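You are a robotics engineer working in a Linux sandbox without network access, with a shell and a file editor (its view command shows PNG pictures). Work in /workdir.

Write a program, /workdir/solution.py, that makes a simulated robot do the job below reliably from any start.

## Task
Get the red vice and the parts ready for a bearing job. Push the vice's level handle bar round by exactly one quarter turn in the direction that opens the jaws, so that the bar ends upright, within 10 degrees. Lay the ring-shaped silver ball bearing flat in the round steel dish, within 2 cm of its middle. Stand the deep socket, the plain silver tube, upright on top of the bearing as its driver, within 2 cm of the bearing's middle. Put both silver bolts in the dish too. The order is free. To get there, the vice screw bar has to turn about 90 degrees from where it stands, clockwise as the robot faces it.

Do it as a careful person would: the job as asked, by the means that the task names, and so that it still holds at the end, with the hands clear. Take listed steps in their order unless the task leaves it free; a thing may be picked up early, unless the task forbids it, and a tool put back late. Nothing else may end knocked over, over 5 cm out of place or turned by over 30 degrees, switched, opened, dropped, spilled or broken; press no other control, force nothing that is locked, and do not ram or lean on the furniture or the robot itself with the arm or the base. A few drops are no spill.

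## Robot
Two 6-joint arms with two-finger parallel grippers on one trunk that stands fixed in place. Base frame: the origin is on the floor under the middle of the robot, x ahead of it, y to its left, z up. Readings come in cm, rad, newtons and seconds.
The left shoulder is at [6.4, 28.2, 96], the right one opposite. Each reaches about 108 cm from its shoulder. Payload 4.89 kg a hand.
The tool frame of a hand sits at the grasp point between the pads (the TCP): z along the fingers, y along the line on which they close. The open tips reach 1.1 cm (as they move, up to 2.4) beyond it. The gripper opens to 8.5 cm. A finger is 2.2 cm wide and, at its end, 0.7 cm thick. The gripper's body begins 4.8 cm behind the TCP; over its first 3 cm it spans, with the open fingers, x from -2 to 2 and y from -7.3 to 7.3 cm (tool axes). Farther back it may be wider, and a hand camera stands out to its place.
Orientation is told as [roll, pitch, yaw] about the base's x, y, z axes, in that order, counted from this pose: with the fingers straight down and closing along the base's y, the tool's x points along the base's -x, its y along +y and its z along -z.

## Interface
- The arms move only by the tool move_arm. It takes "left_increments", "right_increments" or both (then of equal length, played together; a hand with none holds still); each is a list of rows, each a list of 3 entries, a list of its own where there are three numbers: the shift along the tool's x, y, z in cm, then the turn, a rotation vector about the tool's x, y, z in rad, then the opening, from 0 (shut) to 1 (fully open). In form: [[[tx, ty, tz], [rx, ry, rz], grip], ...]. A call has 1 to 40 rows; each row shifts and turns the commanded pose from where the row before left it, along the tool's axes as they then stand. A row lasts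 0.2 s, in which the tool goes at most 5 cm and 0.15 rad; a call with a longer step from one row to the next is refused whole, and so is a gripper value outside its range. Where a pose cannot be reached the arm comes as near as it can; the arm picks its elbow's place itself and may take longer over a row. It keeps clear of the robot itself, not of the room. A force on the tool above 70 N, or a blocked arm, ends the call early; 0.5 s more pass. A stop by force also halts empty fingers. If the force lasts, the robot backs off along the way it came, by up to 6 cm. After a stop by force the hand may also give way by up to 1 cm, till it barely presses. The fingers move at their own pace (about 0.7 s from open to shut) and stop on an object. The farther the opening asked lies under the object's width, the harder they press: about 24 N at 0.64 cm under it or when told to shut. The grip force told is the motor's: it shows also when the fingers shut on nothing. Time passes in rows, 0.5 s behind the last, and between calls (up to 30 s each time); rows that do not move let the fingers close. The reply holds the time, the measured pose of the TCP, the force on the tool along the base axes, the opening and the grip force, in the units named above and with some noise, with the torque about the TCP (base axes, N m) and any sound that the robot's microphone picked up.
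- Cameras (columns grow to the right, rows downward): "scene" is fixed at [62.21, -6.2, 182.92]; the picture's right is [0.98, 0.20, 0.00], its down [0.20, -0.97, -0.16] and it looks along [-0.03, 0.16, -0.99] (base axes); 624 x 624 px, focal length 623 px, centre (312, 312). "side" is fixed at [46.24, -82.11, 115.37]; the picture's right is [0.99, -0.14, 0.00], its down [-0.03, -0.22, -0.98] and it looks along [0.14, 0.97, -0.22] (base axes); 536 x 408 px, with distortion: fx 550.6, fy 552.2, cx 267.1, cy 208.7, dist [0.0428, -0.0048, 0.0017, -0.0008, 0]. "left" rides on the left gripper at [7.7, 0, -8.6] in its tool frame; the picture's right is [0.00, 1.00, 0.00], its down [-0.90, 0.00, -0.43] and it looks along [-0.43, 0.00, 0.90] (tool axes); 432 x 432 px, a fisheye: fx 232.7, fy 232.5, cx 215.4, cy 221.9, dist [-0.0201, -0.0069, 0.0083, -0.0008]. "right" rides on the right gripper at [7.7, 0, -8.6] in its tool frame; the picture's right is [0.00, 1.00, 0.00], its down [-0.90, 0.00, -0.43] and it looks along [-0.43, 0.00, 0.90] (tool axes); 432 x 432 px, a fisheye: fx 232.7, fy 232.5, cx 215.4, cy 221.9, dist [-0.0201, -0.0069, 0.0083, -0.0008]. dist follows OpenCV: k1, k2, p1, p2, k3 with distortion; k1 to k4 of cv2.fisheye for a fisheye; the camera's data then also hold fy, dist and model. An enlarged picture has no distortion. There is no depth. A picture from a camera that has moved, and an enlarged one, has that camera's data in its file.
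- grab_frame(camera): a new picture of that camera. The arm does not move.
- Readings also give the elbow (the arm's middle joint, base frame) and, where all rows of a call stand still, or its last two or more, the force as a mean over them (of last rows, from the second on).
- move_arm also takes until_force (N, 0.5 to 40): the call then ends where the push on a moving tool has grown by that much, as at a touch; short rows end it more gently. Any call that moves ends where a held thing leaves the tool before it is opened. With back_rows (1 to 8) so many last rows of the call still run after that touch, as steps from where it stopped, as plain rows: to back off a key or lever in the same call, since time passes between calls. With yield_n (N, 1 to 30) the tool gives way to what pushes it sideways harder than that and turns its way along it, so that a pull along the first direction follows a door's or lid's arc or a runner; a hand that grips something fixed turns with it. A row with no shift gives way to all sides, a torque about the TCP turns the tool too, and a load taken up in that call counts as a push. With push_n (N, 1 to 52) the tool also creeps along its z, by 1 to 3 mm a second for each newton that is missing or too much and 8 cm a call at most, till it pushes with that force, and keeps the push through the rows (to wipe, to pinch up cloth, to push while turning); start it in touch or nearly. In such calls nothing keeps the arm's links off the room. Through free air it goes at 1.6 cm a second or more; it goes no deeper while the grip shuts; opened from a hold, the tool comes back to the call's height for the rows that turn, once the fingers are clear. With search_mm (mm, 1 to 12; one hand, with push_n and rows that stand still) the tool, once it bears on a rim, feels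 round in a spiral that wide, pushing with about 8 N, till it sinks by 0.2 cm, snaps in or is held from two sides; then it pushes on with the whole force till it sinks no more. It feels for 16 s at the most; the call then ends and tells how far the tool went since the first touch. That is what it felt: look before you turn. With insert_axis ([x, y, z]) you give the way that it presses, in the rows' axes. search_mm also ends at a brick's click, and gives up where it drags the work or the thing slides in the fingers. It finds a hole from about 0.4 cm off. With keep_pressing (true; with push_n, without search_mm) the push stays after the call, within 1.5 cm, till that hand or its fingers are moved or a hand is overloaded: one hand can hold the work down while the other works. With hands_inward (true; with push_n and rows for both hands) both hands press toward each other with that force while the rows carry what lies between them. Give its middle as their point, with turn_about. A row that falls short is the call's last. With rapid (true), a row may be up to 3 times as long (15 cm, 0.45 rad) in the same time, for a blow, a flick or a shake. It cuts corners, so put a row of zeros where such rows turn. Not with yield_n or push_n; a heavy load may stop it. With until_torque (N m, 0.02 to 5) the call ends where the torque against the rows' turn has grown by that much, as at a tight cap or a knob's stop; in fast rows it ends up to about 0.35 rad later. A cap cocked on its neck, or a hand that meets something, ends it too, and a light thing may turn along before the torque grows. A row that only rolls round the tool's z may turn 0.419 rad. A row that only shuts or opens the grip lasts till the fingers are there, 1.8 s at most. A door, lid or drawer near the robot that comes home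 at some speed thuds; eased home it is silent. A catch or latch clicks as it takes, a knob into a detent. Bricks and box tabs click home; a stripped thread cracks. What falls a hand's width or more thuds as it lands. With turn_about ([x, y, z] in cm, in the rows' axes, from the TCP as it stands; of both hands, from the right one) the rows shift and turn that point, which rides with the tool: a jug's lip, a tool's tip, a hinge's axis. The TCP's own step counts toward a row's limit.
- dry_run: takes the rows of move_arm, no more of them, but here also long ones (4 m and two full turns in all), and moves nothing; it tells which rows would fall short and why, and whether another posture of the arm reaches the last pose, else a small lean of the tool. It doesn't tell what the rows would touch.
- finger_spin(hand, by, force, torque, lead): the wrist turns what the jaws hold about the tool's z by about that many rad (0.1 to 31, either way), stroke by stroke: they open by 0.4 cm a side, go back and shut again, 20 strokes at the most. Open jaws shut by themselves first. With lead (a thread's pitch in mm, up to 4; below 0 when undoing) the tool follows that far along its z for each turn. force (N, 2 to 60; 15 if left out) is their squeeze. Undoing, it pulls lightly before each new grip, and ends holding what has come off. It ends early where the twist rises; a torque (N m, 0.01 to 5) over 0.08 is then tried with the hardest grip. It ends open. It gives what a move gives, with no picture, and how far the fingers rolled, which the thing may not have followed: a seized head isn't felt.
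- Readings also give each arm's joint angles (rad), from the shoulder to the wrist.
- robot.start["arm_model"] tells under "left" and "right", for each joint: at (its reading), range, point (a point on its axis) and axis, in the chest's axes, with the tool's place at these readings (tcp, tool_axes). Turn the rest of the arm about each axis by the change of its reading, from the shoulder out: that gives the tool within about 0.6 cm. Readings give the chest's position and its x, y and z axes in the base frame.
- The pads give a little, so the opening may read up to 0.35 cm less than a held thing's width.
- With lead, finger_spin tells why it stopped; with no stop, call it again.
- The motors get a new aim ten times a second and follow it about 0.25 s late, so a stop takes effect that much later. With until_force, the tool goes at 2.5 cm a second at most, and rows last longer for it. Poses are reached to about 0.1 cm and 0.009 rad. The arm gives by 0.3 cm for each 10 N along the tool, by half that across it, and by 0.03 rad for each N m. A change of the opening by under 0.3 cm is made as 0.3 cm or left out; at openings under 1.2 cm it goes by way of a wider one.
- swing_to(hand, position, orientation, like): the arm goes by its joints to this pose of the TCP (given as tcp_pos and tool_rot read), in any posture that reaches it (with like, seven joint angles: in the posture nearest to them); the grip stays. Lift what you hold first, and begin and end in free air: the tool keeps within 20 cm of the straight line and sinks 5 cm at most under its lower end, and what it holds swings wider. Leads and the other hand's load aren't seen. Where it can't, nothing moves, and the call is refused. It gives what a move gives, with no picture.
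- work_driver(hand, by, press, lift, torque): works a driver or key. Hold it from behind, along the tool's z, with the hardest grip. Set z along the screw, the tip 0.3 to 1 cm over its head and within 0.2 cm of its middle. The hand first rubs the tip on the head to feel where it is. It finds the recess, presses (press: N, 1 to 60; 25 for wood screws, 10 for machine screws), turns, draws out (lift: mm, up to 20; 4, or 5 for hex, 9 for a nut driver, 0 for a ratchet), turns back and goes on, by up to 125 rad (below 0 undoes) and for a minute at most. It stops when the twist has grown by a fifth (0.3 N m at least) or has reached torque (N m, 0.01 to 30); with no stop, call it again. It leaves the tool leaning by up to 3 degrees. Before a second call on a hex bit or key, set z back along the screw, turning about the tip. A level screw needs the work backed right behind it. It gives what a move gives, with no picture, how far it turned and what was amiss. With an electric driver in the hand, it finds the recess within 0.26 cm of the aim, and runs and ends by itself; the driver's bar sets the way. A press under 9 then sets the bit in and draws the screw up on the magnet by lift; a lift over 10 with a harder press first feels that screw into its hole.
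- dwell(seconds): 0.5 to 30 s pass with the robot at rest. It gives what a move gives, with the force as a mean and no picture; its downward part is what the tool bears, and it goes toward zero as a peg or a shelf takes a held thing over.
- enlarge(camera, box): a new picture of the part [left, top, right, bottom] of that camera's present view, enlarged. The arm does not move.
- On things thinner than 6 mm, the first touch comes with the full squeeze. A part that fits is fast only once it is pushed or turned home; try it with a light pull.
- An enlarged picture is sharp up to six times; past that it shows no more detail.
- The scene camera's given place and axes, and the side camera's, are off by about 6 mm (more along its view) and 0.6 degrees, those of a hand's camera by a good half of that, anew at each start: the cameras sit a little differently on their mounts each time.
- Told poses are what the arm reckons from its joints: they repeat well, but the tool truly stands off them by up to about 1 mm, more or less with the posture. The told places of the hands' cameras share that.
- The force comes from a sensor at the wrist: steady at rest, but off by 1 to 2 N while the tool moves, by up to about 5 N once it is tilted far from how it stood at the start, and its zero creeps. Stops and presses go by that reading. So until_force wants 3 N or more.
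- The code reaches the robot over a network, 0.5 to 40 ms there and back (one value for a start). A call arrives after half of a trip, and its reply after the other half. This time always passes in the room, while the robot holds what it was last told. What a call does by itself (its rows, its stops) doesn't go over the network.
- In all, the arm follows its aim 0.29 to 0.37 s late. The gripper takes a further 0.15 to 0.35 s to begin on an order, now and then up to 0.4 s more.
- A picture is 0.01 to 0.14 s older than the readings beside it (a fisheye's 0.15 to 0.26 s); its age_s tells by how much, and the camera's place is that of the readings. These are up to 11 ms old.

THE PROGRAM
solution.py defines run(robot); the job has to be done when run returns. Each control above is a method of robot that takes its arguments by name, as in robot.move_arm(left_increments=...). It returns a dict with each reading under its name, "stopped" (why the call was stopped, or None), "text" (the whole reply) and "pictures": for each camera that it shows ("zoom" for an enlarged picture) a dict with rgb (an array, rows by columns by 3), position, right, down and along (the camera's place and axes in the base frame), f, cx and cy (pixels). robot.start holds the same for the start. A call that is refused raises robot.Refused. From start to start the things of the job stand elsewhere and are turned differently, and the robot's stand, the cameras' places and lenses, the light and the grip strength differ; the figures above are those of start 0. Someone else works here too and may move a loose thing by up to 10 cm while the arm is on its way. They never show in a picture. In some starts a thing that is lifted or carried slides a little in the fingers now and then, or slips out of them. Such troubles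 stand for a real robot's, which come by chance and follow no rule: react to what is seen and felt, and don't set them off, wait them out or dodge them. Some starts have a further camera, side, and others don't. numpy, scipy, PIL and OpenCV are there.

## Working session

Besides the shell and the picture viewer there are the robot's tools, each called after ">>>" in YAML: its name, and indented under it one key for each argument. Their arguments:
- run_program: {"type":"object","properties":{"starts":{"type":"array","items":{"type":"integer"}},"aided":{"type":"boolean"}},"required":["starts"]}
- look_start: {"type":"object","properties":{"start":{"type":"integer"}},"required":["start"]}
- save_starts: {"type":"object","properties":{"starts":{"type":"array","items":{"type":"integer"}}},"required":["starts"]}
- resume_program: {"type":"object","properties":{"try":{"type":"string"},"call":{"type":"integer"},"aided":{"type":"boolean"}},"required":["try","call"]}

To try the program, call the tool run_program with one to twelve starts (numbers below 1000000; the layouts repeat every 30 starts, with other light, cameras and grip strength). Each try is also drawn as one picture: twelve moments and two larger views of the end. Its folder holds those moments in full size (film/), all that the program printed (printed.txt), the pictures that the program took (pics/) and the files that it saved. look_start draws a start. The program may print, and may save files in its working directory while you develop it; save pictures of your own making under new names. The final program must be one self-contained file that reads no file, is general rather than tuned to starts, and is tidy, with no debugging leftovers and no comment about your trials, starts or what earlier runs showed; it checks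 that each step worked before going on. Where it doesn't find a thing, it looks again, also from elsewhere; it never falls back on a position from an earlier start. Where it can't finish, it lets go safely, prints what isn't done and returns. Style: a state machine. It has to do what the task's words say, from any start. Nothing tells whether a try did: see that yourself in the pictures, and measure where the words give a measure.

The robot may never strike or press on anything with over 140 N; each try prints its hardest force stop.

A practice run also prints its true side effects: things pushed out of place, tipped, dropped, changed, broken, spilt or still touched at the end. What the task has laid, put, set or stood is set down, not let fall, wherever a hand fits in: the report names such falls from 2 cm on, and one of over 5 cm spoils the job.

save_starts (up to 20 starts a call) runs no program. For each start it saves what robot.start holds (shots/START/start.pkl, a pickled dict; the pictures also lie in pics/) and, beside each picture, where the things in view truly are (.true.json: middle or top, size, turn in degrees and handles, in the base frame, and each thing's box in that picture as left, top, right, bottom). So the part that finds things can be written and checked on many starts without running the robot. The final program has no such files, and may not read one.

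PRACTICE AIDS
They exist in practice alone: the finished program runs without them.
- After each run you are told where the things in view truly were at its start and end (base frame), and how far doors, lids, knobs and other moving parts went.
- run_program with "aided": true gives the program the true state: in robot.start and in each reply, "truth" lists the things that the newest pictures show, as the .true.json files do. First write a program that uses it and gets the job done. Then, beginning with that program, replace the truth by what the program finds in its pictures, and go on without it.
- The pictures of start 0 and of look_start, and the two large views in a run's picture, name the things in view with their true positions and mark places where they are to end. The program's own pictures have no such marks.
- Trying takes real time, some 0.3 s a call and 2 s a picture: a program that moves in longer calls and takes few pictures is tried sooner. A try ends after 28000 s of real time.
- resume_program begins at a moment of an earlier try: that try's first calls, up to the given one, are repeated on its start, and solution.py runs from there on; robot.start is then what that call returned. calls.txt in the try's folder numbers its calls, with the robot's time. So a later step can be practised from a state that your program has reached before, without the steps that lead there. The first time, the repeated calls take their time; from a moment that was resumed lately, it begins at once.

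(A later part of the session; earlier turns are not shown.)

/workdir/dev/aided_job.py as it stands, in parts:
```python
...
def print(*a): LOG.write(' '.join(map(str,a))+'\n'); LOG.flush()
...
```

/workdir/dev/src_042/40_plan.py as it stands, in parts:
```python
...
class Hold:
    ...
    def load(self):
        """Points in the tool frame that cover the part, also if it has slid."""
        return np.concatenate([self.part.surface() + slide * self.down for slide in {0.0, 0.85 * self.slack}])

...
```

>>> run_program:
  starts: [452,453,454,455,457,459,460,462,463,464,466,468]

```text
start 452: the program ran to its end; ended at 528 s after 273 calls; force stops 0; side effects: none; picture: runs/043_start452/film.png
truly, at the start (base frame, cm): vice screw bar middle [55.0, 12.0, 84.6], turned to 0.0 degrees (shut 0.0, open 200.0); ball bearing race middle [83.1, 4.5, 80.6], turned 122.0 degrees; steel parts dish middle [90.8, 24.6, 82.1], turned -41.0 degrees; deep socket middle [63.1, -8.2, 83.0], turned -48.0 degrees; bolt middle [85.7, -20.1, 80.9], turned -172.0 degrees; bolt middle [91.4, -26.0, 80.9], turned 47.0 degrees; bench grinder plug middle [64.8, 29.5, 88.5], turned 90.0 degrees; bench grinder cord middle [71.3, 33.9, 81.2]; vice jaw middle [62.5, 12.0, 87.0], slid to 0.0 (shut 0.0, open 8.0); bench grinder wheels middle [83.0, 50.0, 92.5], turned to 0.0 degrees (shut 0.0, open 180.0)
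truly, at the end (base frame, cm): vice screw bar middle [54.8, 12.0, 84.6], turned to 90.3 degrees (shut 0.0, open 200.0); ball bearing race middle [90.9, 24.6, 82.0], turned 124.0 degrees; steel parts dish middle [90.8, 24.6, 82.1], turned -41.0 degrees; deep socket middle [90.9, 24.7, 85.6], turned -53.0 degrees; bolt middle [94.0, 22.7, 82.3], turned -128.0 degrees; bolt middle [88.2, 27.0, 82.3], turned 45.0 degrees; bench grinder plug middle [64.8, 29.5, 88.5], turned 90.0 degrees
truly, parts that move: vice screw bar turns from 0 (shut) to 200 (open) degrees: 0 at the start, 0 to 90.3 on the way, 90.3 at the end; vice jaw slides from 0 (shut) to 80 (open) mm: 0 at the start, 0 to 1.5 on the way, 1.5 at the end; bench grinder wheels turns from 0 (shut) to 180 (open) degrees: 0 at the start, 0 to 0 on the way, 0 at the end; shop scale tare button slides from 0 (shut) to 2 (open) mm: -0 at the start, -0 to -0 on the way, -0 at the end
The bearing slipped out of the fingers; looking for it.
The socket slipped out of the fingers; looking for it.
The job is done.

start 453: the program ran to its end; ended at 397 s after 273 calls; force stops 0; side effects: none; picture: runs/043_start453/film.png
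truly, at the start (base frame, cm): vice screw bar middle [55.0, 7.0, 84.6], turned to 0.0 degrees (shut 0.0, open 200.0); ball bearing race middle [73.1, -31.2, 80.6], turned -21.0 degrees; steel parts dish middle [89.5, 21.0, 82.1], turned 107.0 degrees; deep socket middle [82.7, -26.6, 83.0], turned -86.0 degrees; bolt middle [82.9, -9.5, 80.9], turned 36.0 degrees; bolt middle [72.6, -11.3, 80.9], turned 65.0 degrees; bench grinder plug middle [64.8, 24.5, 88.5], turned 90.0 degrees; vice jaw middle [62.5, 7.0, 87.0], slid to 0.0 (shut 0.0, open 8.0); bench grinder cord middle [71.3, 28.9, 81.2]; bench grinder wheels middle [83.0, 45.0, 92.5], turned to 0.0 degrees (shut 0.0, open 180.0)
truly, at the end (base frame, cm): vice screw bar middle [54.8, 7.0, 84.6], turned to 89.7 degrees (shut 0.0, open 200.0); ball bearing race middle [89.7, 20.9, 82.0], turned 102.0 degrees; steel parts dish middle [89.5, 21.0, 82.1], turned 107.0 degrees; deep socket middle [89.6, 20.7, 85.6], turned 19.0 degrees; bolt middle [89.8, 24.7, 82.3], turned 178.0 degrees; bolt middle [89.0, 17.7, 82.3], turned 164.0 degrees; bench grinder plug middle [64.8, 24.5, 88.5], turned 90.0 degrees
truly, parts that move: vice screw bar turns from 0 (shut) to 200 (open) degrees: 0 at the start, 0 to 89.7 on the way, 89.7 at the end; vice jaw slides from 0 (shut) to 80 (open) mm: 0 at the start, 0 to 1.5 on the way, 1.5 at the end; bench grinder wheels turns from 0 (shut) to 180 (open) degrees: 0 at the start, 0 to 0 on the way, 0 at the end; shop scale tare button slides from 0 (shut) to 2 (open) mm: -0 at the start, -0 to -0 on the way, -0 at the end
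The bearing slipped out of the fingers; looking for it.
The job is done.

start 454: the program ran to its end; ended at 359 s after 193 calls; force stops 0; side effects: none; picture: runs/043_start454/film.png
truly, at the start (base frame, cm): vice screw bar middle [55.0, 7.0, 84.6], turned to 0.0 degrees (shut 0.0, open 200.0); ball bearing race middle [85.5, -28.9, 80.6], turned -19.0 degrees; steel parts dish middle [86.1, 5.1, 82.1], turned 101.0 degrees; deep socket middle [84.4, -15.2, 83.0], turned 89.0 degrees; bolt middle [94.7, -16.5, 80.9], turned -39.0 degrees; bolt middle [67.4, -5.0, 80.9], turned -45.0 degrees; bench grinder plug middle [64.8, 24.5, 88.5], turned 90.0 degrees; vice jaw middle [62.5, 7.0, 87.0], slid to 0.0 (shut 0.0, open 8.0); bench grinder cord middle [71.3, 28.9, 81.2]; bench grinder wheels middle [83.0, 45.0, 92.5], turned to 0.0 degrees (shut 0.0, open 180.0)
truly, at the end (base frame, cm): vice screw bar middle [54.8, 7.0, 84.6], turned to 89.8 degrees (shut 0.0, open 200.0); ball bearing race middle [86.1, 5.1, 82.0], turned -34.0 degrees; steel parts dish middle [86.1, 5.1, 82.1], turned 101.0 degrees; deep socket middle [86.0, 5.0, 85.6], turned 81.0 degrees; bolt middle [82.2, 7.1, 82.3], turned 66.0 degrees; bolt middle [89.3, 4.2, 82.3], turned -105.0 degrees; bench grinder plug middle [64.8, 24.5, 88.5], turned 90.0 degrees
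truly, parts that move: vice screw bar turns from 0 (shut) to 200 (open) degrees: 0 at the start, 0 to 89.8 on the way, 89.8 at the end; vice jaw slides from 0 (shut) to 80 (open) mm: 0 at the start, 0 to 1.5 on the way, 1.5 at the end; bench grinder wheels turns from 0 (shut) to 180 (open) degrees: 0 at the start, 0 to 0 on the way, 0 at the end; shop scale tare button slides from 0 (shut) to 2 (open) mm: -0 at the start, -0 to -0 on the way, -0 at the end
The job is done.

start 455: the program ran to its end; ended at 386 s after 214 calls; force stops 0; side effects: none; picture: runs/043_start455/film.png
truly, at the start (base frame, cm): vice screw bar middle [55.0, 12.0, 84.6], turned to 0.0 degrees (shut 0.0, open 200.0); ball bearing race middle [89.6, -21.2, 80.6], turned 147.0 degrees; steel parts dish middle [74.2, -4.6, 82.1], turned 99.0 degrees; deep socket middle [71.9, -16.7, 83.0], turned 71.0 degrees; bolt middle [78.3, -21.9, 80.9], turned 33.0 degrees; bolt middle [88.5, -8.5, 80.9], turned 115.0 degrees; vice jaw middle [62.5, 12.0, 87.0], slid to 0.0 (shut 0.0, open 8.0); bench grinder plug middle [64.9, 29.5, 88.5], turned 90.0 degrees; bench grinder cord middle [71.3, 33.9, 81.2]
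truly, at the end (base frame, cm): vice screw bar middle [54.8, 12.0, 84.6], turned to 90.5 degrees (shut 0.0, open 200.0); ball bearing race middle [74.3, -4.5, 82.0], turned -171.0 degrees; steel parts dish middle [74.2, -4.6, 82.1], turned 99.0 degrees; deep socket middle [74.1, -4.6, 85.6], turned 72.0 degrees; bolt middle [73.2, -8.1, 82.3], turned -16.0 degrees; bolt middle [76.2, -1.3, 82.3], turned 149.0 degrees; bench grinder plug middle [64.9, 29.5, 88.5], turned 90.0 degrees
truly, parts that move: vice screw bar turns from 0 (shut) to 200 (open) degrees: 0 at the start, 0 to 90.5 on the way, 90.5 at the end; vice jaw slides from 0 (shut) to 80 (open) mm: 0 at the start, 0 to 1.5 on the way, 1.5 at the end; bench grinder wheels turns from 0 (shut) to 180 (open) degrees: 0 at the start, 0 to 0 on the way, 0 at the end; shop scale tare button slides from 0 (shut) to 2 (open) mm: -0 at the start, -0 to -0 on the way, -0 at the end
The fingers didn't get hold of the bolt; looking again.
The bolt slipped out of the fingers; looking for it.
The bearing slipped out of the fingers; looking for it.
The job is done.

start 457: the program ran to its end; ended at 374 s after 193 calls; force stops 0; side effects: none; picture: runs/043_start457/film.png
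truly, at the start (base frame, cm): vice screw bar middle [55.0, 12.0, 84.6], turned to 0.0 degrees (shut 0.0, open 200.0); ball bearing race middle [64.2, -22.5, 80.6], turned -81.0 degrees; steel parts dish middle [83.7, 5.0, 82.1], turned -75.0 degrees; deep socket middle [71.7, -15.8, 83.0], turned -73.0 degrees; bolt middle [71.0, -7.2, 80.9], turned 115.0 degrees; bolt middle [82.0, -17.9, 80.9], turned -81.0 degrees; vice jaw middle [62.5, 12.0, 87.0], slid to 0.0 (shut 0.0, open 8.0); bench grinder plug middle [64.9, 29.5, 88.5], turned 90.0 degrees; bench grinder cord middle [71.3, 33.9, 81.2]
truly, at the end (base frame, cm): vice screw bar middle [54.8, 12.0, 84.6], turned to 90.3 degrees (shut 0.0, open 200.0); ball bearing race middle [83.7, 5.0, 82.0], turned -72.0 degrees; steel parts dish middle [83.7, 5.0, 82.1], turned -75.0 degrees; deep socket middle [83.7, 5.2, 85.6], turned -66.0 degrees; bolt middle [87.4, 7.0, 82.1], turned 116.0 degrees; bolt middle [81.5, 2.0, 82.3], turned -47.0 degrees; bench grinder plug middle [64.9, 29.5, 88.5], turned 90.0 degrees
truly, parts that move: vice screw bar turns from 0 (shut) to 200 (open) degrees: 0 at the start, 0 to 90.3 on the way, 90.3 at the end; vice jaw slides from 0 (shut) to 80 (open) mm: 0 at the start, 0 to 1.5 on the way, 1.5 at the end; bench grinder wheels turns from 0 (shut) to 180 (open) degrees: 0 at the start, 0 to 0 on the way, 0 at the end; shop scale tare button slides from 0 (shut) to 2 (open) mm: -0 at the start, -0 to -0 on the way, -0 at the end
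The bolt slipped out of the fingers; looking for it.
The bolt slipped out of the fingers; looking for it.
The job is done.

start 459: the program ran to its end; ended at 299 s after 155 calls; force stops 0; side effects: none; picture: runs/043_start459/film.png
truly, at the start (base frame, cm): vice screw bar middle [55.0, 7.0, 84.6], turned to 0.0 degrees (shut 0.0, open 200.0); ball bearing race middle [89.4, -28.6, 80.6], turned -44.0 degrees; steel parts dish middle [84.7, 6.4, 82.1], turned -59.0 degrees; deep socket middle [84.1, -11.9, 83.0], turned 97.0 degrees; bolt middle [92.2, -10.2, 80.9], turned -157.0 degrees; bolt middle [78.4, -11.8, 80.9], turned 179.0 degrees; bench grinder plug middle [64.8, 24.5, 88.5], turned 90.0 degrees; vice jaw middle [62.5, 7.0, 87.0], slid to 0.0 (shut 0.0, open 8.0); bench grinder cord middle [71.3, 28.9, 81.2]; bench grinder wheels middle [83.0, 45.0, 92.5], turned to 0.0 degrees (shut 0.0, open 180.0)
truly, at the end (base frame, cm): vice screw bar middle [54.8, 7.0, 84.6], turned to 89.0 degrees (shut 0.0, open 200.0); ball bearing race middle [84.6, 6.2, 82.0], turned 31.0 degrees; steel parts dish middle [84.7, 6.4, 82.1], turned -59.0 degrees; deep socket middle [84.4, 6.4, 85.6], turned 93.0 degrees; bolt middle [85.5, 2.8, 82.3], turned -169.0 degrees; bolt middle [83.8, 9.9, 82.3], turned -164.0 degrees; bench grinder plug middle [64.8, 24.5, 88.5], turned 90.0 degrees
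truly, parts that move: vice screw bar turns from 0 (shut) to 200 (open) degrees: 0 at the start, 0 to 89 on the way, 89 at the end; vice jaw slides from 0 (shut) to 80 (open) mm: 0 at the start, 0 to 1.5 on the way, 1.5 at the end; bench grinder wheels turns from 0 (shut) to 180 (open) degrees: 0 at the start, 0 to 0 on the way, 0 at the end; shop scale tare button slides from 0 (shut) to 2 (open) mm: -0 at the start, -0 to -0 on the way, -0 at the end
The job is done.

start 460: the program ran to its end; ended at 332 s after 170 calls; force stops 0; side effects: none; picture: runs/043_start460/film.png
truly, at the start (base frame, cm): vice screw bar middle [55.0, 12.0, 84.6], turned to 0.0 degrees (shut 0.0, open 200.0); ball bearing race middle [90.8, -3.8, 80.6], turned -23.0 degrees; steel parts dish middle [86.9, 15.6, 82.1], turned 161.0 degrees; deep socket middle [76.9, -3.1, 83.0], turned -118.0 degrees; bolt middle [87.3, -19.6, 80.9], turned -9.0 degrees; bolt middle [70.5, -13.0, 80.9], turned 68.0 degrees; bench grinder plug middle [64.9, 29.5, 88.5], turned 90.0 degrees; bench grinder cord middle [71.3, 33.9, 81.2]; vice jaw middle [62.5, 12.0, 87.0], slid to 0.0 (shut 0.0, open 8.0); bench grinder wheels middle [83.0, 50.0, 92.5], turned to 0.0 degrees (shut 0.0, open 180.0)
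truly, at the end (base frame, cm): vice screw bar middle [54.8, 12.0, 84.6], turned to 90.0 degrees (shut 0.0, open 200.0); ball bearing race middle [84.6, 10.0, 82.0], turned 1.0 degrees; steel parts dish middle [84.6, 10.0, 82.1], turned 160.0 degrees; deep socket middle [84.6, 9.9, 85.6], turned -117.0 degrees; bolt middle [81.4, 11.7, 82.3], turned 75.0 degrees; bolt middle [88.2, 10.9, 82.3], turned 105.0 degrees; bench grinder plug middle [64.9, 29.5, 88.5], turned 90.0 degrees
truly, parts that move: vice screw bar turns from 0 (shut) to 200 (open) degrees: 0 at the start, 0 to 90 on the way, 90 at the end; vice jaw slides from 0 (shut) to 80 (open) mm: 0 at the start, 0 to 1.5 on the way, 1.5 at the end; bench grinder wheels turns from 0 (shut) to 180 (open) degrees: 0 at the start, 0 to 0 on the way, 0 at the end; shop scale tare button slides from 0 (shut) to 2 (open) mm: -0 at the start, -0 to -0 on the way, -0 at the end
The job is done.

start 462: the program ran to its end; ended at 353 s after 190 calls; force stops 0; side effects: none; picture: runs/043_start462/film.png
truly, at the start (base frame, cm): vice screw bar middle [55.0, 17.0, 84.6], turned to 0.0 degrees (shut 0.0, open 200.0); ball bearing race middle [82.7, -0.5, 80.6], turned 178.0 degrees; steel parts dish middle [87.9, 26.2, 82.1], turned 113.0 degrees; deep socket middle [71.7, -22.6, 83.0], turned -142.0 degrees; bolt middle [71.0, 3.9, 80.9], turned 179.0 degrees; bolt middle [74.1, -10.0, 80.9], turned 145.0 degrees; vice jaw middle [62.5, 17.0, 87.0], slid to 0.0 (shut 0.0, open 8.0); bench grinder plug middle [64.9, 34.5, 88.5], turned 90.0 degrees; bench grinder cord middle [71.3, 38.9, 81.2]
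truly, at the end (base frame, cm): vice screw bar middle [54.8, 17.0, 84.6], turned to 89.7 degrees (shut 0.0, open 200.0); ball bearing race middle [88.0, 26.3, 82.0], turned -72.0 degrees; steel parts dish middle [87.9, 26.2, 82.1], turned 113.0 degrees; deep socket middle [87.9, 26.5, 85.6], turned -142.0 degrees; bolt middle [86.2, 23.1, 82.3], turned 150.0 degrees; bolt middle [89.8, 29.4, 82.3], turned 150.0 degrees; bench grinder plug middle [64.9, 34.5, 88.5], turned 90.0 degrees
truly, parts that move: vice screw bar turns from 0 (shut) to 200 (open) degrees: 0 at the start, 0 to 89.7 on the way, 89.7 at the end; vice jaw slides from 0 (shut) to 80 (open) mm: 0 at the start, 0 to 1.5 on the way, 1.5 at the end; bench grinder wheels turns from 0 (shut) to 180 (open) degrees: 0 at the start, 0 to 0 on the way, 0 at the end; shop scale tare button slides from 0 (shut) to 2 (open) mm: -0 at the start, -0 to -0 on the way, -0 at the end
The bearing slipped out of the fingers; looking for it.
The job is done.

start 463: the program ran to its end; ended at 414 s after 214 calls; force stops 0; side effects: none; picture: runs/043_start463/film.png
truly, at the start (base frame, cm): vice screw bar middle [55.0, 12.0, 84.6], turned to 0.0 degrees (shut 0.0, open 200.0); ball bearing race middle [80.6, 7.2, 80.6], turned -88.0 degrees; steel parts dish middle [93.7, 24.6, 82.1], turned -6.0 degrees; deep socket middle [78.0, -14.6, 83.0], turned 72.0 degrees; bolt middle [91.9, -22.4, 80.9], turned 92.0 degrees; bolt middle [75.0, -27.0, 80.9], turned -68.0 degrees; bench grinder plug middle [64.9, 29.5, 88.5], turned 90.0 degrees; bench grinder cord middle [71.3, 33.9, 81.2]; bench grinder wheels middle [83.0, 50.0, 92.5], turned to 0.0 degrees (shut 0.0, open 180.0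); vice jaw middle [62.5, 12.0, 87.0], slid to 0.0 (shut 0.0, open 8.0)
truly, at the end (base frame, cm): vice screw bar middle [54.8, 12.0, 84.6], turned to 90.3 degrees (shut 0.0, open 200.0); ball bearing race middle [93.9, 24.4, 82.0], turned -29.0 degrees; steel parts dish middle [93.7, 24.6, 82.1], turned -6.0 degrees; deep socket middle [93.9, 24.5, 85.6], turned 82.0 degrees; bolt middle [92.0, 21.6, 82.0], turned 147.0 degrees; bolt middle [94.7, 28.6, 82.3], turned -8.0 degrees; bench grinder plug middle [64.9, 29.5, 88.5], turned 90.0 degrees
truly, parts that move: vice screw bar turns from 0 (shut) to 200 (open) degrees: 0 at the start, 0 to 90.3 on the way, 90.3 at the end; bench grinder wheels turns from 0 (shut) to 180 (open) degrees: 0 at the start, 0 to 0 on the way, 0 at the end; vice jaw slides from 0 (shut) to 80 (open) mm: 0 at the start, 0 to 1.5 on the way, 1.5 at the end; shop scale tare button slides from 0 (shut) to 2 (open) mm: -0 at the start, -0 to -0 on the way, -0 at the end
The bolt slipped out of the fingers; looking for it.
The job is done.

start 464: the program ran to its end; ended at 320 s after 174 calls; force stops 0; side effects: none; picture: runs/043_start464/film.png
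truly, at the start (base frame, cm): vice screw bar middle [55.0, 7.0, 84.6], turned to 0.0 degrees (shut 0.0, open 200.0); ball bearing race middle [63.8, -13.4, 80.6], turned 58.0 degrees; steel parts dish middle [86.2, 14.1, 82.1], turned -22.0 degrees; deep socket middle [79.8, -8.9, 83.0], turned -86.0 degrees; bolt middle [71.4, -10.3, 80.9], turned -100.0 degrees; bolt middle [75.9, -2.4, 80.9], turned 76.0 degrees; bench grinder plug middle [64.8, 24.5, 88.5], turned 90.0 degrees; vice jaw middle [62.5, 7.0, 87.0], slid to 0.0 (shut 0.0, open 8.0); bench grinder cord middle [71.3, 28.9, 81.2]; bench grinder wheels middle [83.0, 45.0, 92.5], turned to 0.0 degrees (shut 0.0, open 180.0)
truly, at the end (base frame, cm): vice screw bar middle [54.8, 7.0, 84.6], turned to 91.8 degrees (shut 0.0, open 200.0); ball bearing race middle [86.3, 13.9, 82.0], turned 88.0 degrees; steel parts dish middle [86.2, 14.1, 82.1], turned -22.0 degrees; deep socket middle [86.3, 13.9, 85.6], turned -87.0 degrees; bolt middle [89.9, 13.1, 82.3], turned -107.0 degrees; bolt middle [82.4, 16.1, 82.3], turned 66.0 degrees; bench grinder plug middle [64.8, 24.5, 88.5], turned 90.0 degrees
truly, parts that move: vice screw bar turns from 0 (shut) to 200 (open) degrees: 0 at the start, 0 to 91.8 on the way, 91.8 at the end; vice jaw slides from 0 (shut) to 80 (open) mm: 0 at the start, 0 to 1.5 on the way, 1.5 at the end; bench grinder wheels turns from 0 (shut) to 180 (open) degrees: 0 at the start, 0 to 0 on the way, 0 at the end; shop scale tare button slides from 0 (shut) to 2 (open) mm: -0 at the start, -0 to -0 on the way, -0 at the end
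The job is done.

start 466: the program ran to its end; ended at 376 s after 195 calls; force stops 0; side effects: none; picture: runs/043_start466/film.png
truly, at the start (base frame, cm): vice screw bar middle [55.0, 12.0, 84.6], turned to 0.0 degrees (shut 0.0, open 200.0); ball bearing race middle [77.7, -12.6, 80.6], turned 159.0 degrees; steel parts dish middle [95.8, 25.2, 82.1], turned -114.0 degrees; deep socket middle [83.0, -0.9, 83.0], turned -26.0 degrees; bolt middle [88.8, 8.1, 80.9], turned 170.0 degrees; bolt middle [86.8, -19.4, 80.9], turned 147.0 degrees; bench grinder plug middle [64.9, 29.5, 88.5], turned 90.0 degrees; vice jaw middle [62.5, 12.0, 87.0], slid to 0.0 (shut 0.0, open 8.0); bench grinder cord middle [71.3, 33.9, 81.2]; bench grinder wheels middle [83.0, 50.0, 92.5], turned to 0.0 degrees (shut 0.0, open 180.0)
truly, at the end (base frame, cm): vice screw bar middle [54.8, 12.0, 84.6], turned to 90.2 degrees (shut 0.0, open 200.0); ball bearing race middle [95.8, 25.1, 82.0], turned -127.0 degrees; steel parts dish middle [95.8, 25.2, 82.1], turned -114.0 degrees; deep socket middle [95.7, 25.0, 85.6], turned 5.0 degrees; bolt middle [92.8, 23.1, 82.3], turned 118.0 degrees; bolt middle [100.1, 25.6, 82.3], turned -82.0 degrees; bench grinder plug middle [64.9, 29.5, 88.5], turned 90.0 degrees
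truly, parts that move: vice screw bar turns from 0 (shut) to 200 (open) degrees: 0 at the start, 0 to 90.2 on the way, 90.2 at the end; vice jaw slides from 0 (shut) to 80 (open) mm: 0 at the start, 0 to 1.5 on the way, 1.5 at the end; bench grinder wheels turns from 0 (shut) to 180 (open) degrees: 0 at the start, 0 to 0 on the way, 0 at the end; shop scale tare button slides from 0 (shut) to 2 (open) mm: -0 at the start, -0 to -0 on the way, -0 at the end
The bolt slipped out of the fingers; looking for it.
The job is done.

start 468: the program ran to its end; ended at 429 s after 226 calls; force stops 0; side effects: none; picture: runs/043_start468/film.png
truly, at the start (base frame, cm): vice screw bar middle [55.0, 12.0, 84.6], turned to 0.0 degrees (shut 0.0, open 200.0); ball bearing race middle [90.1, -3.0, 80.6], turned -60.0 degrees; steel parts dish middle [88.1, 25.1, 82.1], turned 120.0 degrees; deep socket middle [71.0, -24.9, 83.0], turned -150.0 degrees; bolt middle [65.1, -8.5, 80.9], turned -170.0 degrees; bolt middle [92.9, -22.1, 80.9], turned -5.0 degrees; bench grinder plug middle [64.9, 29.5, 88.5], turned 90.0 degrees; vice jaw middle [62.5, 12.0, 87.0], slid to 0.0 (shut 0.0, open 8.0); bench grinder cord middle [71.3, 33.9, 81.2]; bench grinder wheels middle [83.0, 50.0, 92.5], turned to 0.0 degrees (shut 0.0, open 180.0)
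truly, at the end (base frame, cm): vice screw bar middle [54.8, 12.0, 84.6], turned to 91.9 degrees (shut 0.0, open 200.0); ball bearing race middle [88.3, 25.0, 82.0], turned 58.0 degrees; steel parts dish middle [88.1, 25.1, 82.1], turned 120.0 degrees; deep socket middle [88.2, 25.1, 85.6], turned -152.0 degrees; bolt middle [87.0, 28.6, 82.3], turned -166.0 degrees; bolt middle [89.0, 21.8, 82.3], turned 14.0 degrees; bench grinder plug middle [64.9, 29.5, 88.5], turned 90.0 degrees
truly, parts that move: vice screw bar turns from 0 (shut) to 200 (open) degrees: 0 at the start, 0 to 91.9 on the way, 91.9 at the end; vice jaw slides from 0 (shut) to 80 (open) mm: 0 at the start, 0 to 1.5 on the way, 1.5 at the end; bench grinder wheels turns from 0 (shut) to 180 (open) degrees: 0 at the start, 0 to 0 on the way, 0 at the end; shop scale tare button slides from 0 (shut) to 2 (open) mm: -0 at the start, -0 to -0 on the way, -0 at the end; charger power key slides from 0 (shut) to 2 (open) mm: -0 at the start, -0 to -0 on the way, -0 at the end
The fingers didn't get hold of the bearing; looking again.
The job is done.
```

View /workdir/runs/043_start460/film.png

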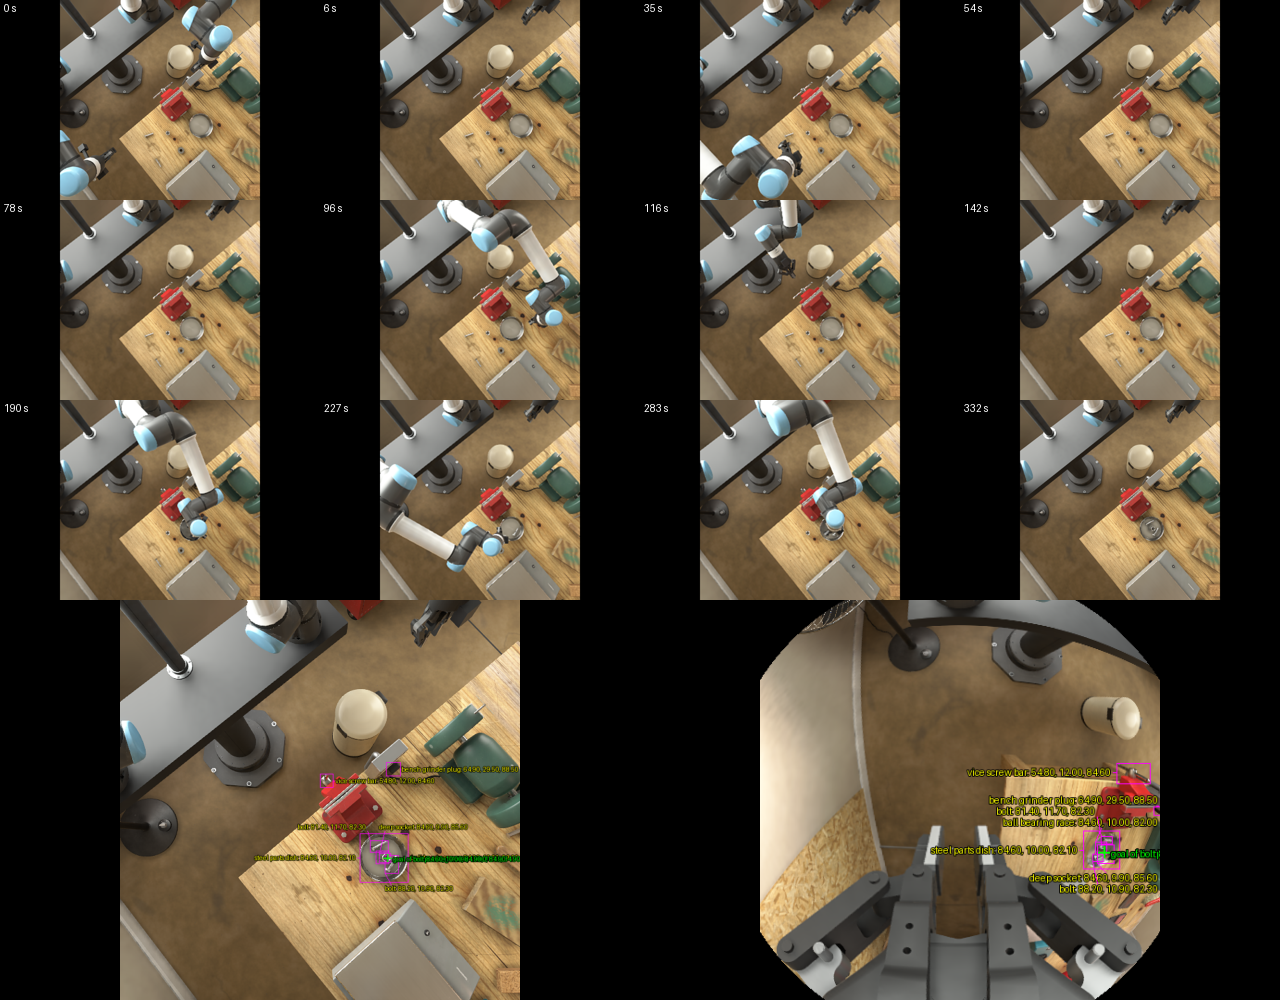

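```bash
cd /workdir && ls runs/043_start460/film && python - <<'P'
import json,glob,numpy as np
for f in sorted(glob.glob('runs/043_start460/pics/*.json')):
    j=json.load(open(f)); 
    print(f.split('/')[-1][:-5], np.round(j['position']).astype(int).tolist(), int(j['f']),end=' | ')
P
echo; awk '{printf "%s:%s:%s ",$1,$2,substr($4,1,2)}' runs/043_start460/calls.txt
```

```text
00_0s.png
01_6s.png
02_35s.png
03_54s.png
04_78s.png
05_96s.png
06_116s.png
07_142s.png
08_190s.png
09_227s.png
10_283s.png
11_332s.png
000_left [52, 32, 115] 232 | 000_right [57, -32, 120] 232 | 000_scene [67, -2, 188] 518 | 000_side [70, -86, 123] 551 | 001_scene [67, -2, 188] 518 | 002_zoom [67, -2, 188] 2716 | 006_scene [67, -2, 188] 518 | 009_left [55, 26, 119] 232 | 012_left [75, 23, 119] 232 | 015_left [73, 2, 116] 232 | 017_left [59, 42, 122] 232 | 022_right [55, -25, 119] 232 | 025_right [76, -23, 119] 232 | 028_right [73, -1, 116] 232 | 030_right [59, -41, 122] 232 | 033_zoom [67, -2, 188] 2126 | 034_zoom [67, -2, 188] 2199 | 035_zoom [67, -2, 188] 2276 | 036_zoom [67, -2, 188] 2113 | 037_zoom [67, -2, 188] 2126 | 038_zoom [67, -2, 188] 2184 | 039_scene [67, -2, 188] 518 | 040_zoom [67, -2, 188] 2739 | 041_scene [67, -2, 188] 518 | 042_zoom [67, -2, 188] 3078 | 043_zoom [67, -2, 188] 3108 | 044_zoom [67, -2, 188] 3049 | 045_zoom [67, -2, 188] 2155 | 046_zoom [67, -2, 188] 2214 | 047_zoom [67, -2, 188] 2229 | 048_zoom [67, -2, 188] 2276 | 049_zoom [67, -2, 188] 2126 | 058_zoom [67, -2, 188] 3108 | 059_scene [67, -2, 188] 518 | 060_zoom [67, -2, 188] 3078 | 061_zoom [67, -2, 188] 3078 | 062_zoom [67, -2, 188] 3332 | 063_zoom [67, -2, 188] 3403 | 064_zoom [67, -2, 188] 3367 | 065_zoom [67, -2, 188] 3298 | 075_scene [67, -2, 188] 518 | 076_zoom [67, -2, 188] 2716 | 077_zoom [67, -2, 188] 3078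 | 082_zoom [33, 12, 93] 465 | 094_zoom [33, 12, 93] 468 | 097_zoom [67, -2, 188] 3078 | 098_zoom [67, -2, 188] 3049 | 100_zoom [67, -2, 188] 3298 | 101_zoom [67, -2, 188] 3403 | 102_zoom [67, -2, 188] 3367 | 103_zoom [67, -2, 188] 3265 | 107_zoom [73, -6, 98] 574 | 114_zoom [80, 11, 97] 100 | 117_zoom [81, 12, 97] 100 | 119_zoom [84, 18, 96] 284 | 127_zoom [67, -2, 188] 3078 | 128_zoom [67, -2, 188] 3049 | 129_zoom [67, -2, 188] 3332 | 131_zoom [67, -2, 188] 3403 | 132_zoom [67, -2, 188] 3265 | 136_zoom [77, -18, 96] 546 | 143_zoom [77, -6, 95] 329 | 145_zoom [77, -5, 95] 316 | 147_zoom [78, -4, 95] 306 | 149_zoom [80, 2, 94] 255 | 157_zoom [67, -2, 188] 3078 | 158_zoom [67, -2, 188] 3049 | 159_zoom [67, -2, 188] 3332 | 160_zoom [67, -2, 188] 3403 | 164_zoom [82, 1, 96] 534 | 171_zoom [74, 10, 94] 287 | 179_zoom [67, -2, 188] 3049 | 180_zoom [67, -2, 188] 3049 | 181_zoom [67, -2, 188] 3403 | 184_zoom [70, 1, 100] 576 | 191_zoom [78, 14, 100] 410 | 200_zoom [67, -2, 188] 3078 | 201_zoom [67, -2, 188] 3049 | 
1:0.1:gr 2:0.4:en 3:3.4:mo 4:6.3:mo 5:6.3:gr 6:7.8:mo 7:10.8:mo 8:10.8:gr 9:14.5:mo 10:14.5:gr 11:20.4:mo 12:20.4:gr 13:23.9:mo 14:23.9:gr 15:26.6:mo 16:28.1:mo 17:31.1:mo 18:31.1:gr 19:34.8:mo 20:34.8:gr 21:40.7:mo 22:40.7:gr 23:44.2:mo 24:44.2:gr 25:47.0:mo 26:47.0:en 27:47.0:en 28:47.0:en 29:47.0:en 30:47.0:en 31:47.1:en 32:54.0:gr 33:54.2:en 34:54.7:gr 35:54.9:en 36:55.9:en 37:56.0:en 38:56.8:en 39:58.0:en 40:58.8:en 41:59.7:en 42:60.4:en 43:63.7:mo 44:69.2:mo 45:71.7:mo 46:73.2:mo 47:78.3:mo 48:78.3:en 49:78.5:gr 50:78.6:en 51:78.8:en 52:79.4:en 53:80.1:en 54:80.6:en 55:81.2:en 56:83.5:mo 57:88.6:mo 58:92.1:mo 59:95.6:mo 60:97.1:mo 61:103.6:mo 62:103.6:gr 63:103.9:en 64:104.4:en 65:108.5:mo 66:110.2:mo 67:112.7:mo 68:112.7:en 69:116.3:mo 70:118.0:mo 71:120.9:mo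 72:127.4:mo 73:128.9:mo 74:130.4:mo 75:132.3:mo 76:134.7:mo 77:134.7:en 78:137.7:mo 79:141.7:mo 80:141.7:en 81:141.8:en 82:142.6:en 83:143.2:en 84:143.8:en 85:144.3:en 86:159.4:mo 87:164.9:mo 88:164.9:en 89:166.6:mo 90:170.7:mo 91:172.8:mo 92:174.7:mo 93:178.7:mo 94:178.7:en 95:180.3:mo 96:180.3:en 97:182.7:mo 98:182.7:en 99:184.2:mo 100:186.3:mo 101:190.3:mo 102:192.2:mo 103:194.7:mo 104:199.8:mo 105:199.8:en 106:199.9:en 107:200.6:en 108:201.2:en 109:201.9:en 110:208.1:mo 111:213.2:mo 112:213.3:en 113:215.0:mo 114:219.1:mo 115:221.2:mo 116:223.1:mo 117:226.7:mo 118:226.7:en 119:228.3:mo 120:228.3:en 121:230.0:mo 122:230.0:en 123:232.4:mo 124:232.4:en 125:233.8:mo 126:235.9:mo 127:239.8:mo 128:241.7:mo 129:244.2:mo 130:250.1:mo 131:250.1:en 132:250.3:en 133:251.0:en 134:251.1:en 135:253.2:mo 136:259.1:mo 137:259.1:en 138:260.5:mo 139:264.4:mo 140:266.3:mo 141:268.2:mo 142:271.3:mo 143:271.3:en 144:272.7:mo 145:274.8:mo 146:278.2:mo 147:280.1:mo 148:282.6:mo 149:287.8:mo 150:287.8:en 151:287.9:en 152:288.5:en 153:290.7:mo 154:295.9:mo 155:295.9:en 156:297.2:mo 157:301.1:mo 158:303.2:mo 159:305.3:mo 160:308.7:mo 161:308.7:en 162:310.1:mo 163:311.4:mo 164:320.1:mo 165:322.0:mo 166:323.9:mo 167:326.4:mo 168:331.5:mo 169:331.5:en 170:331.6:en 
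```

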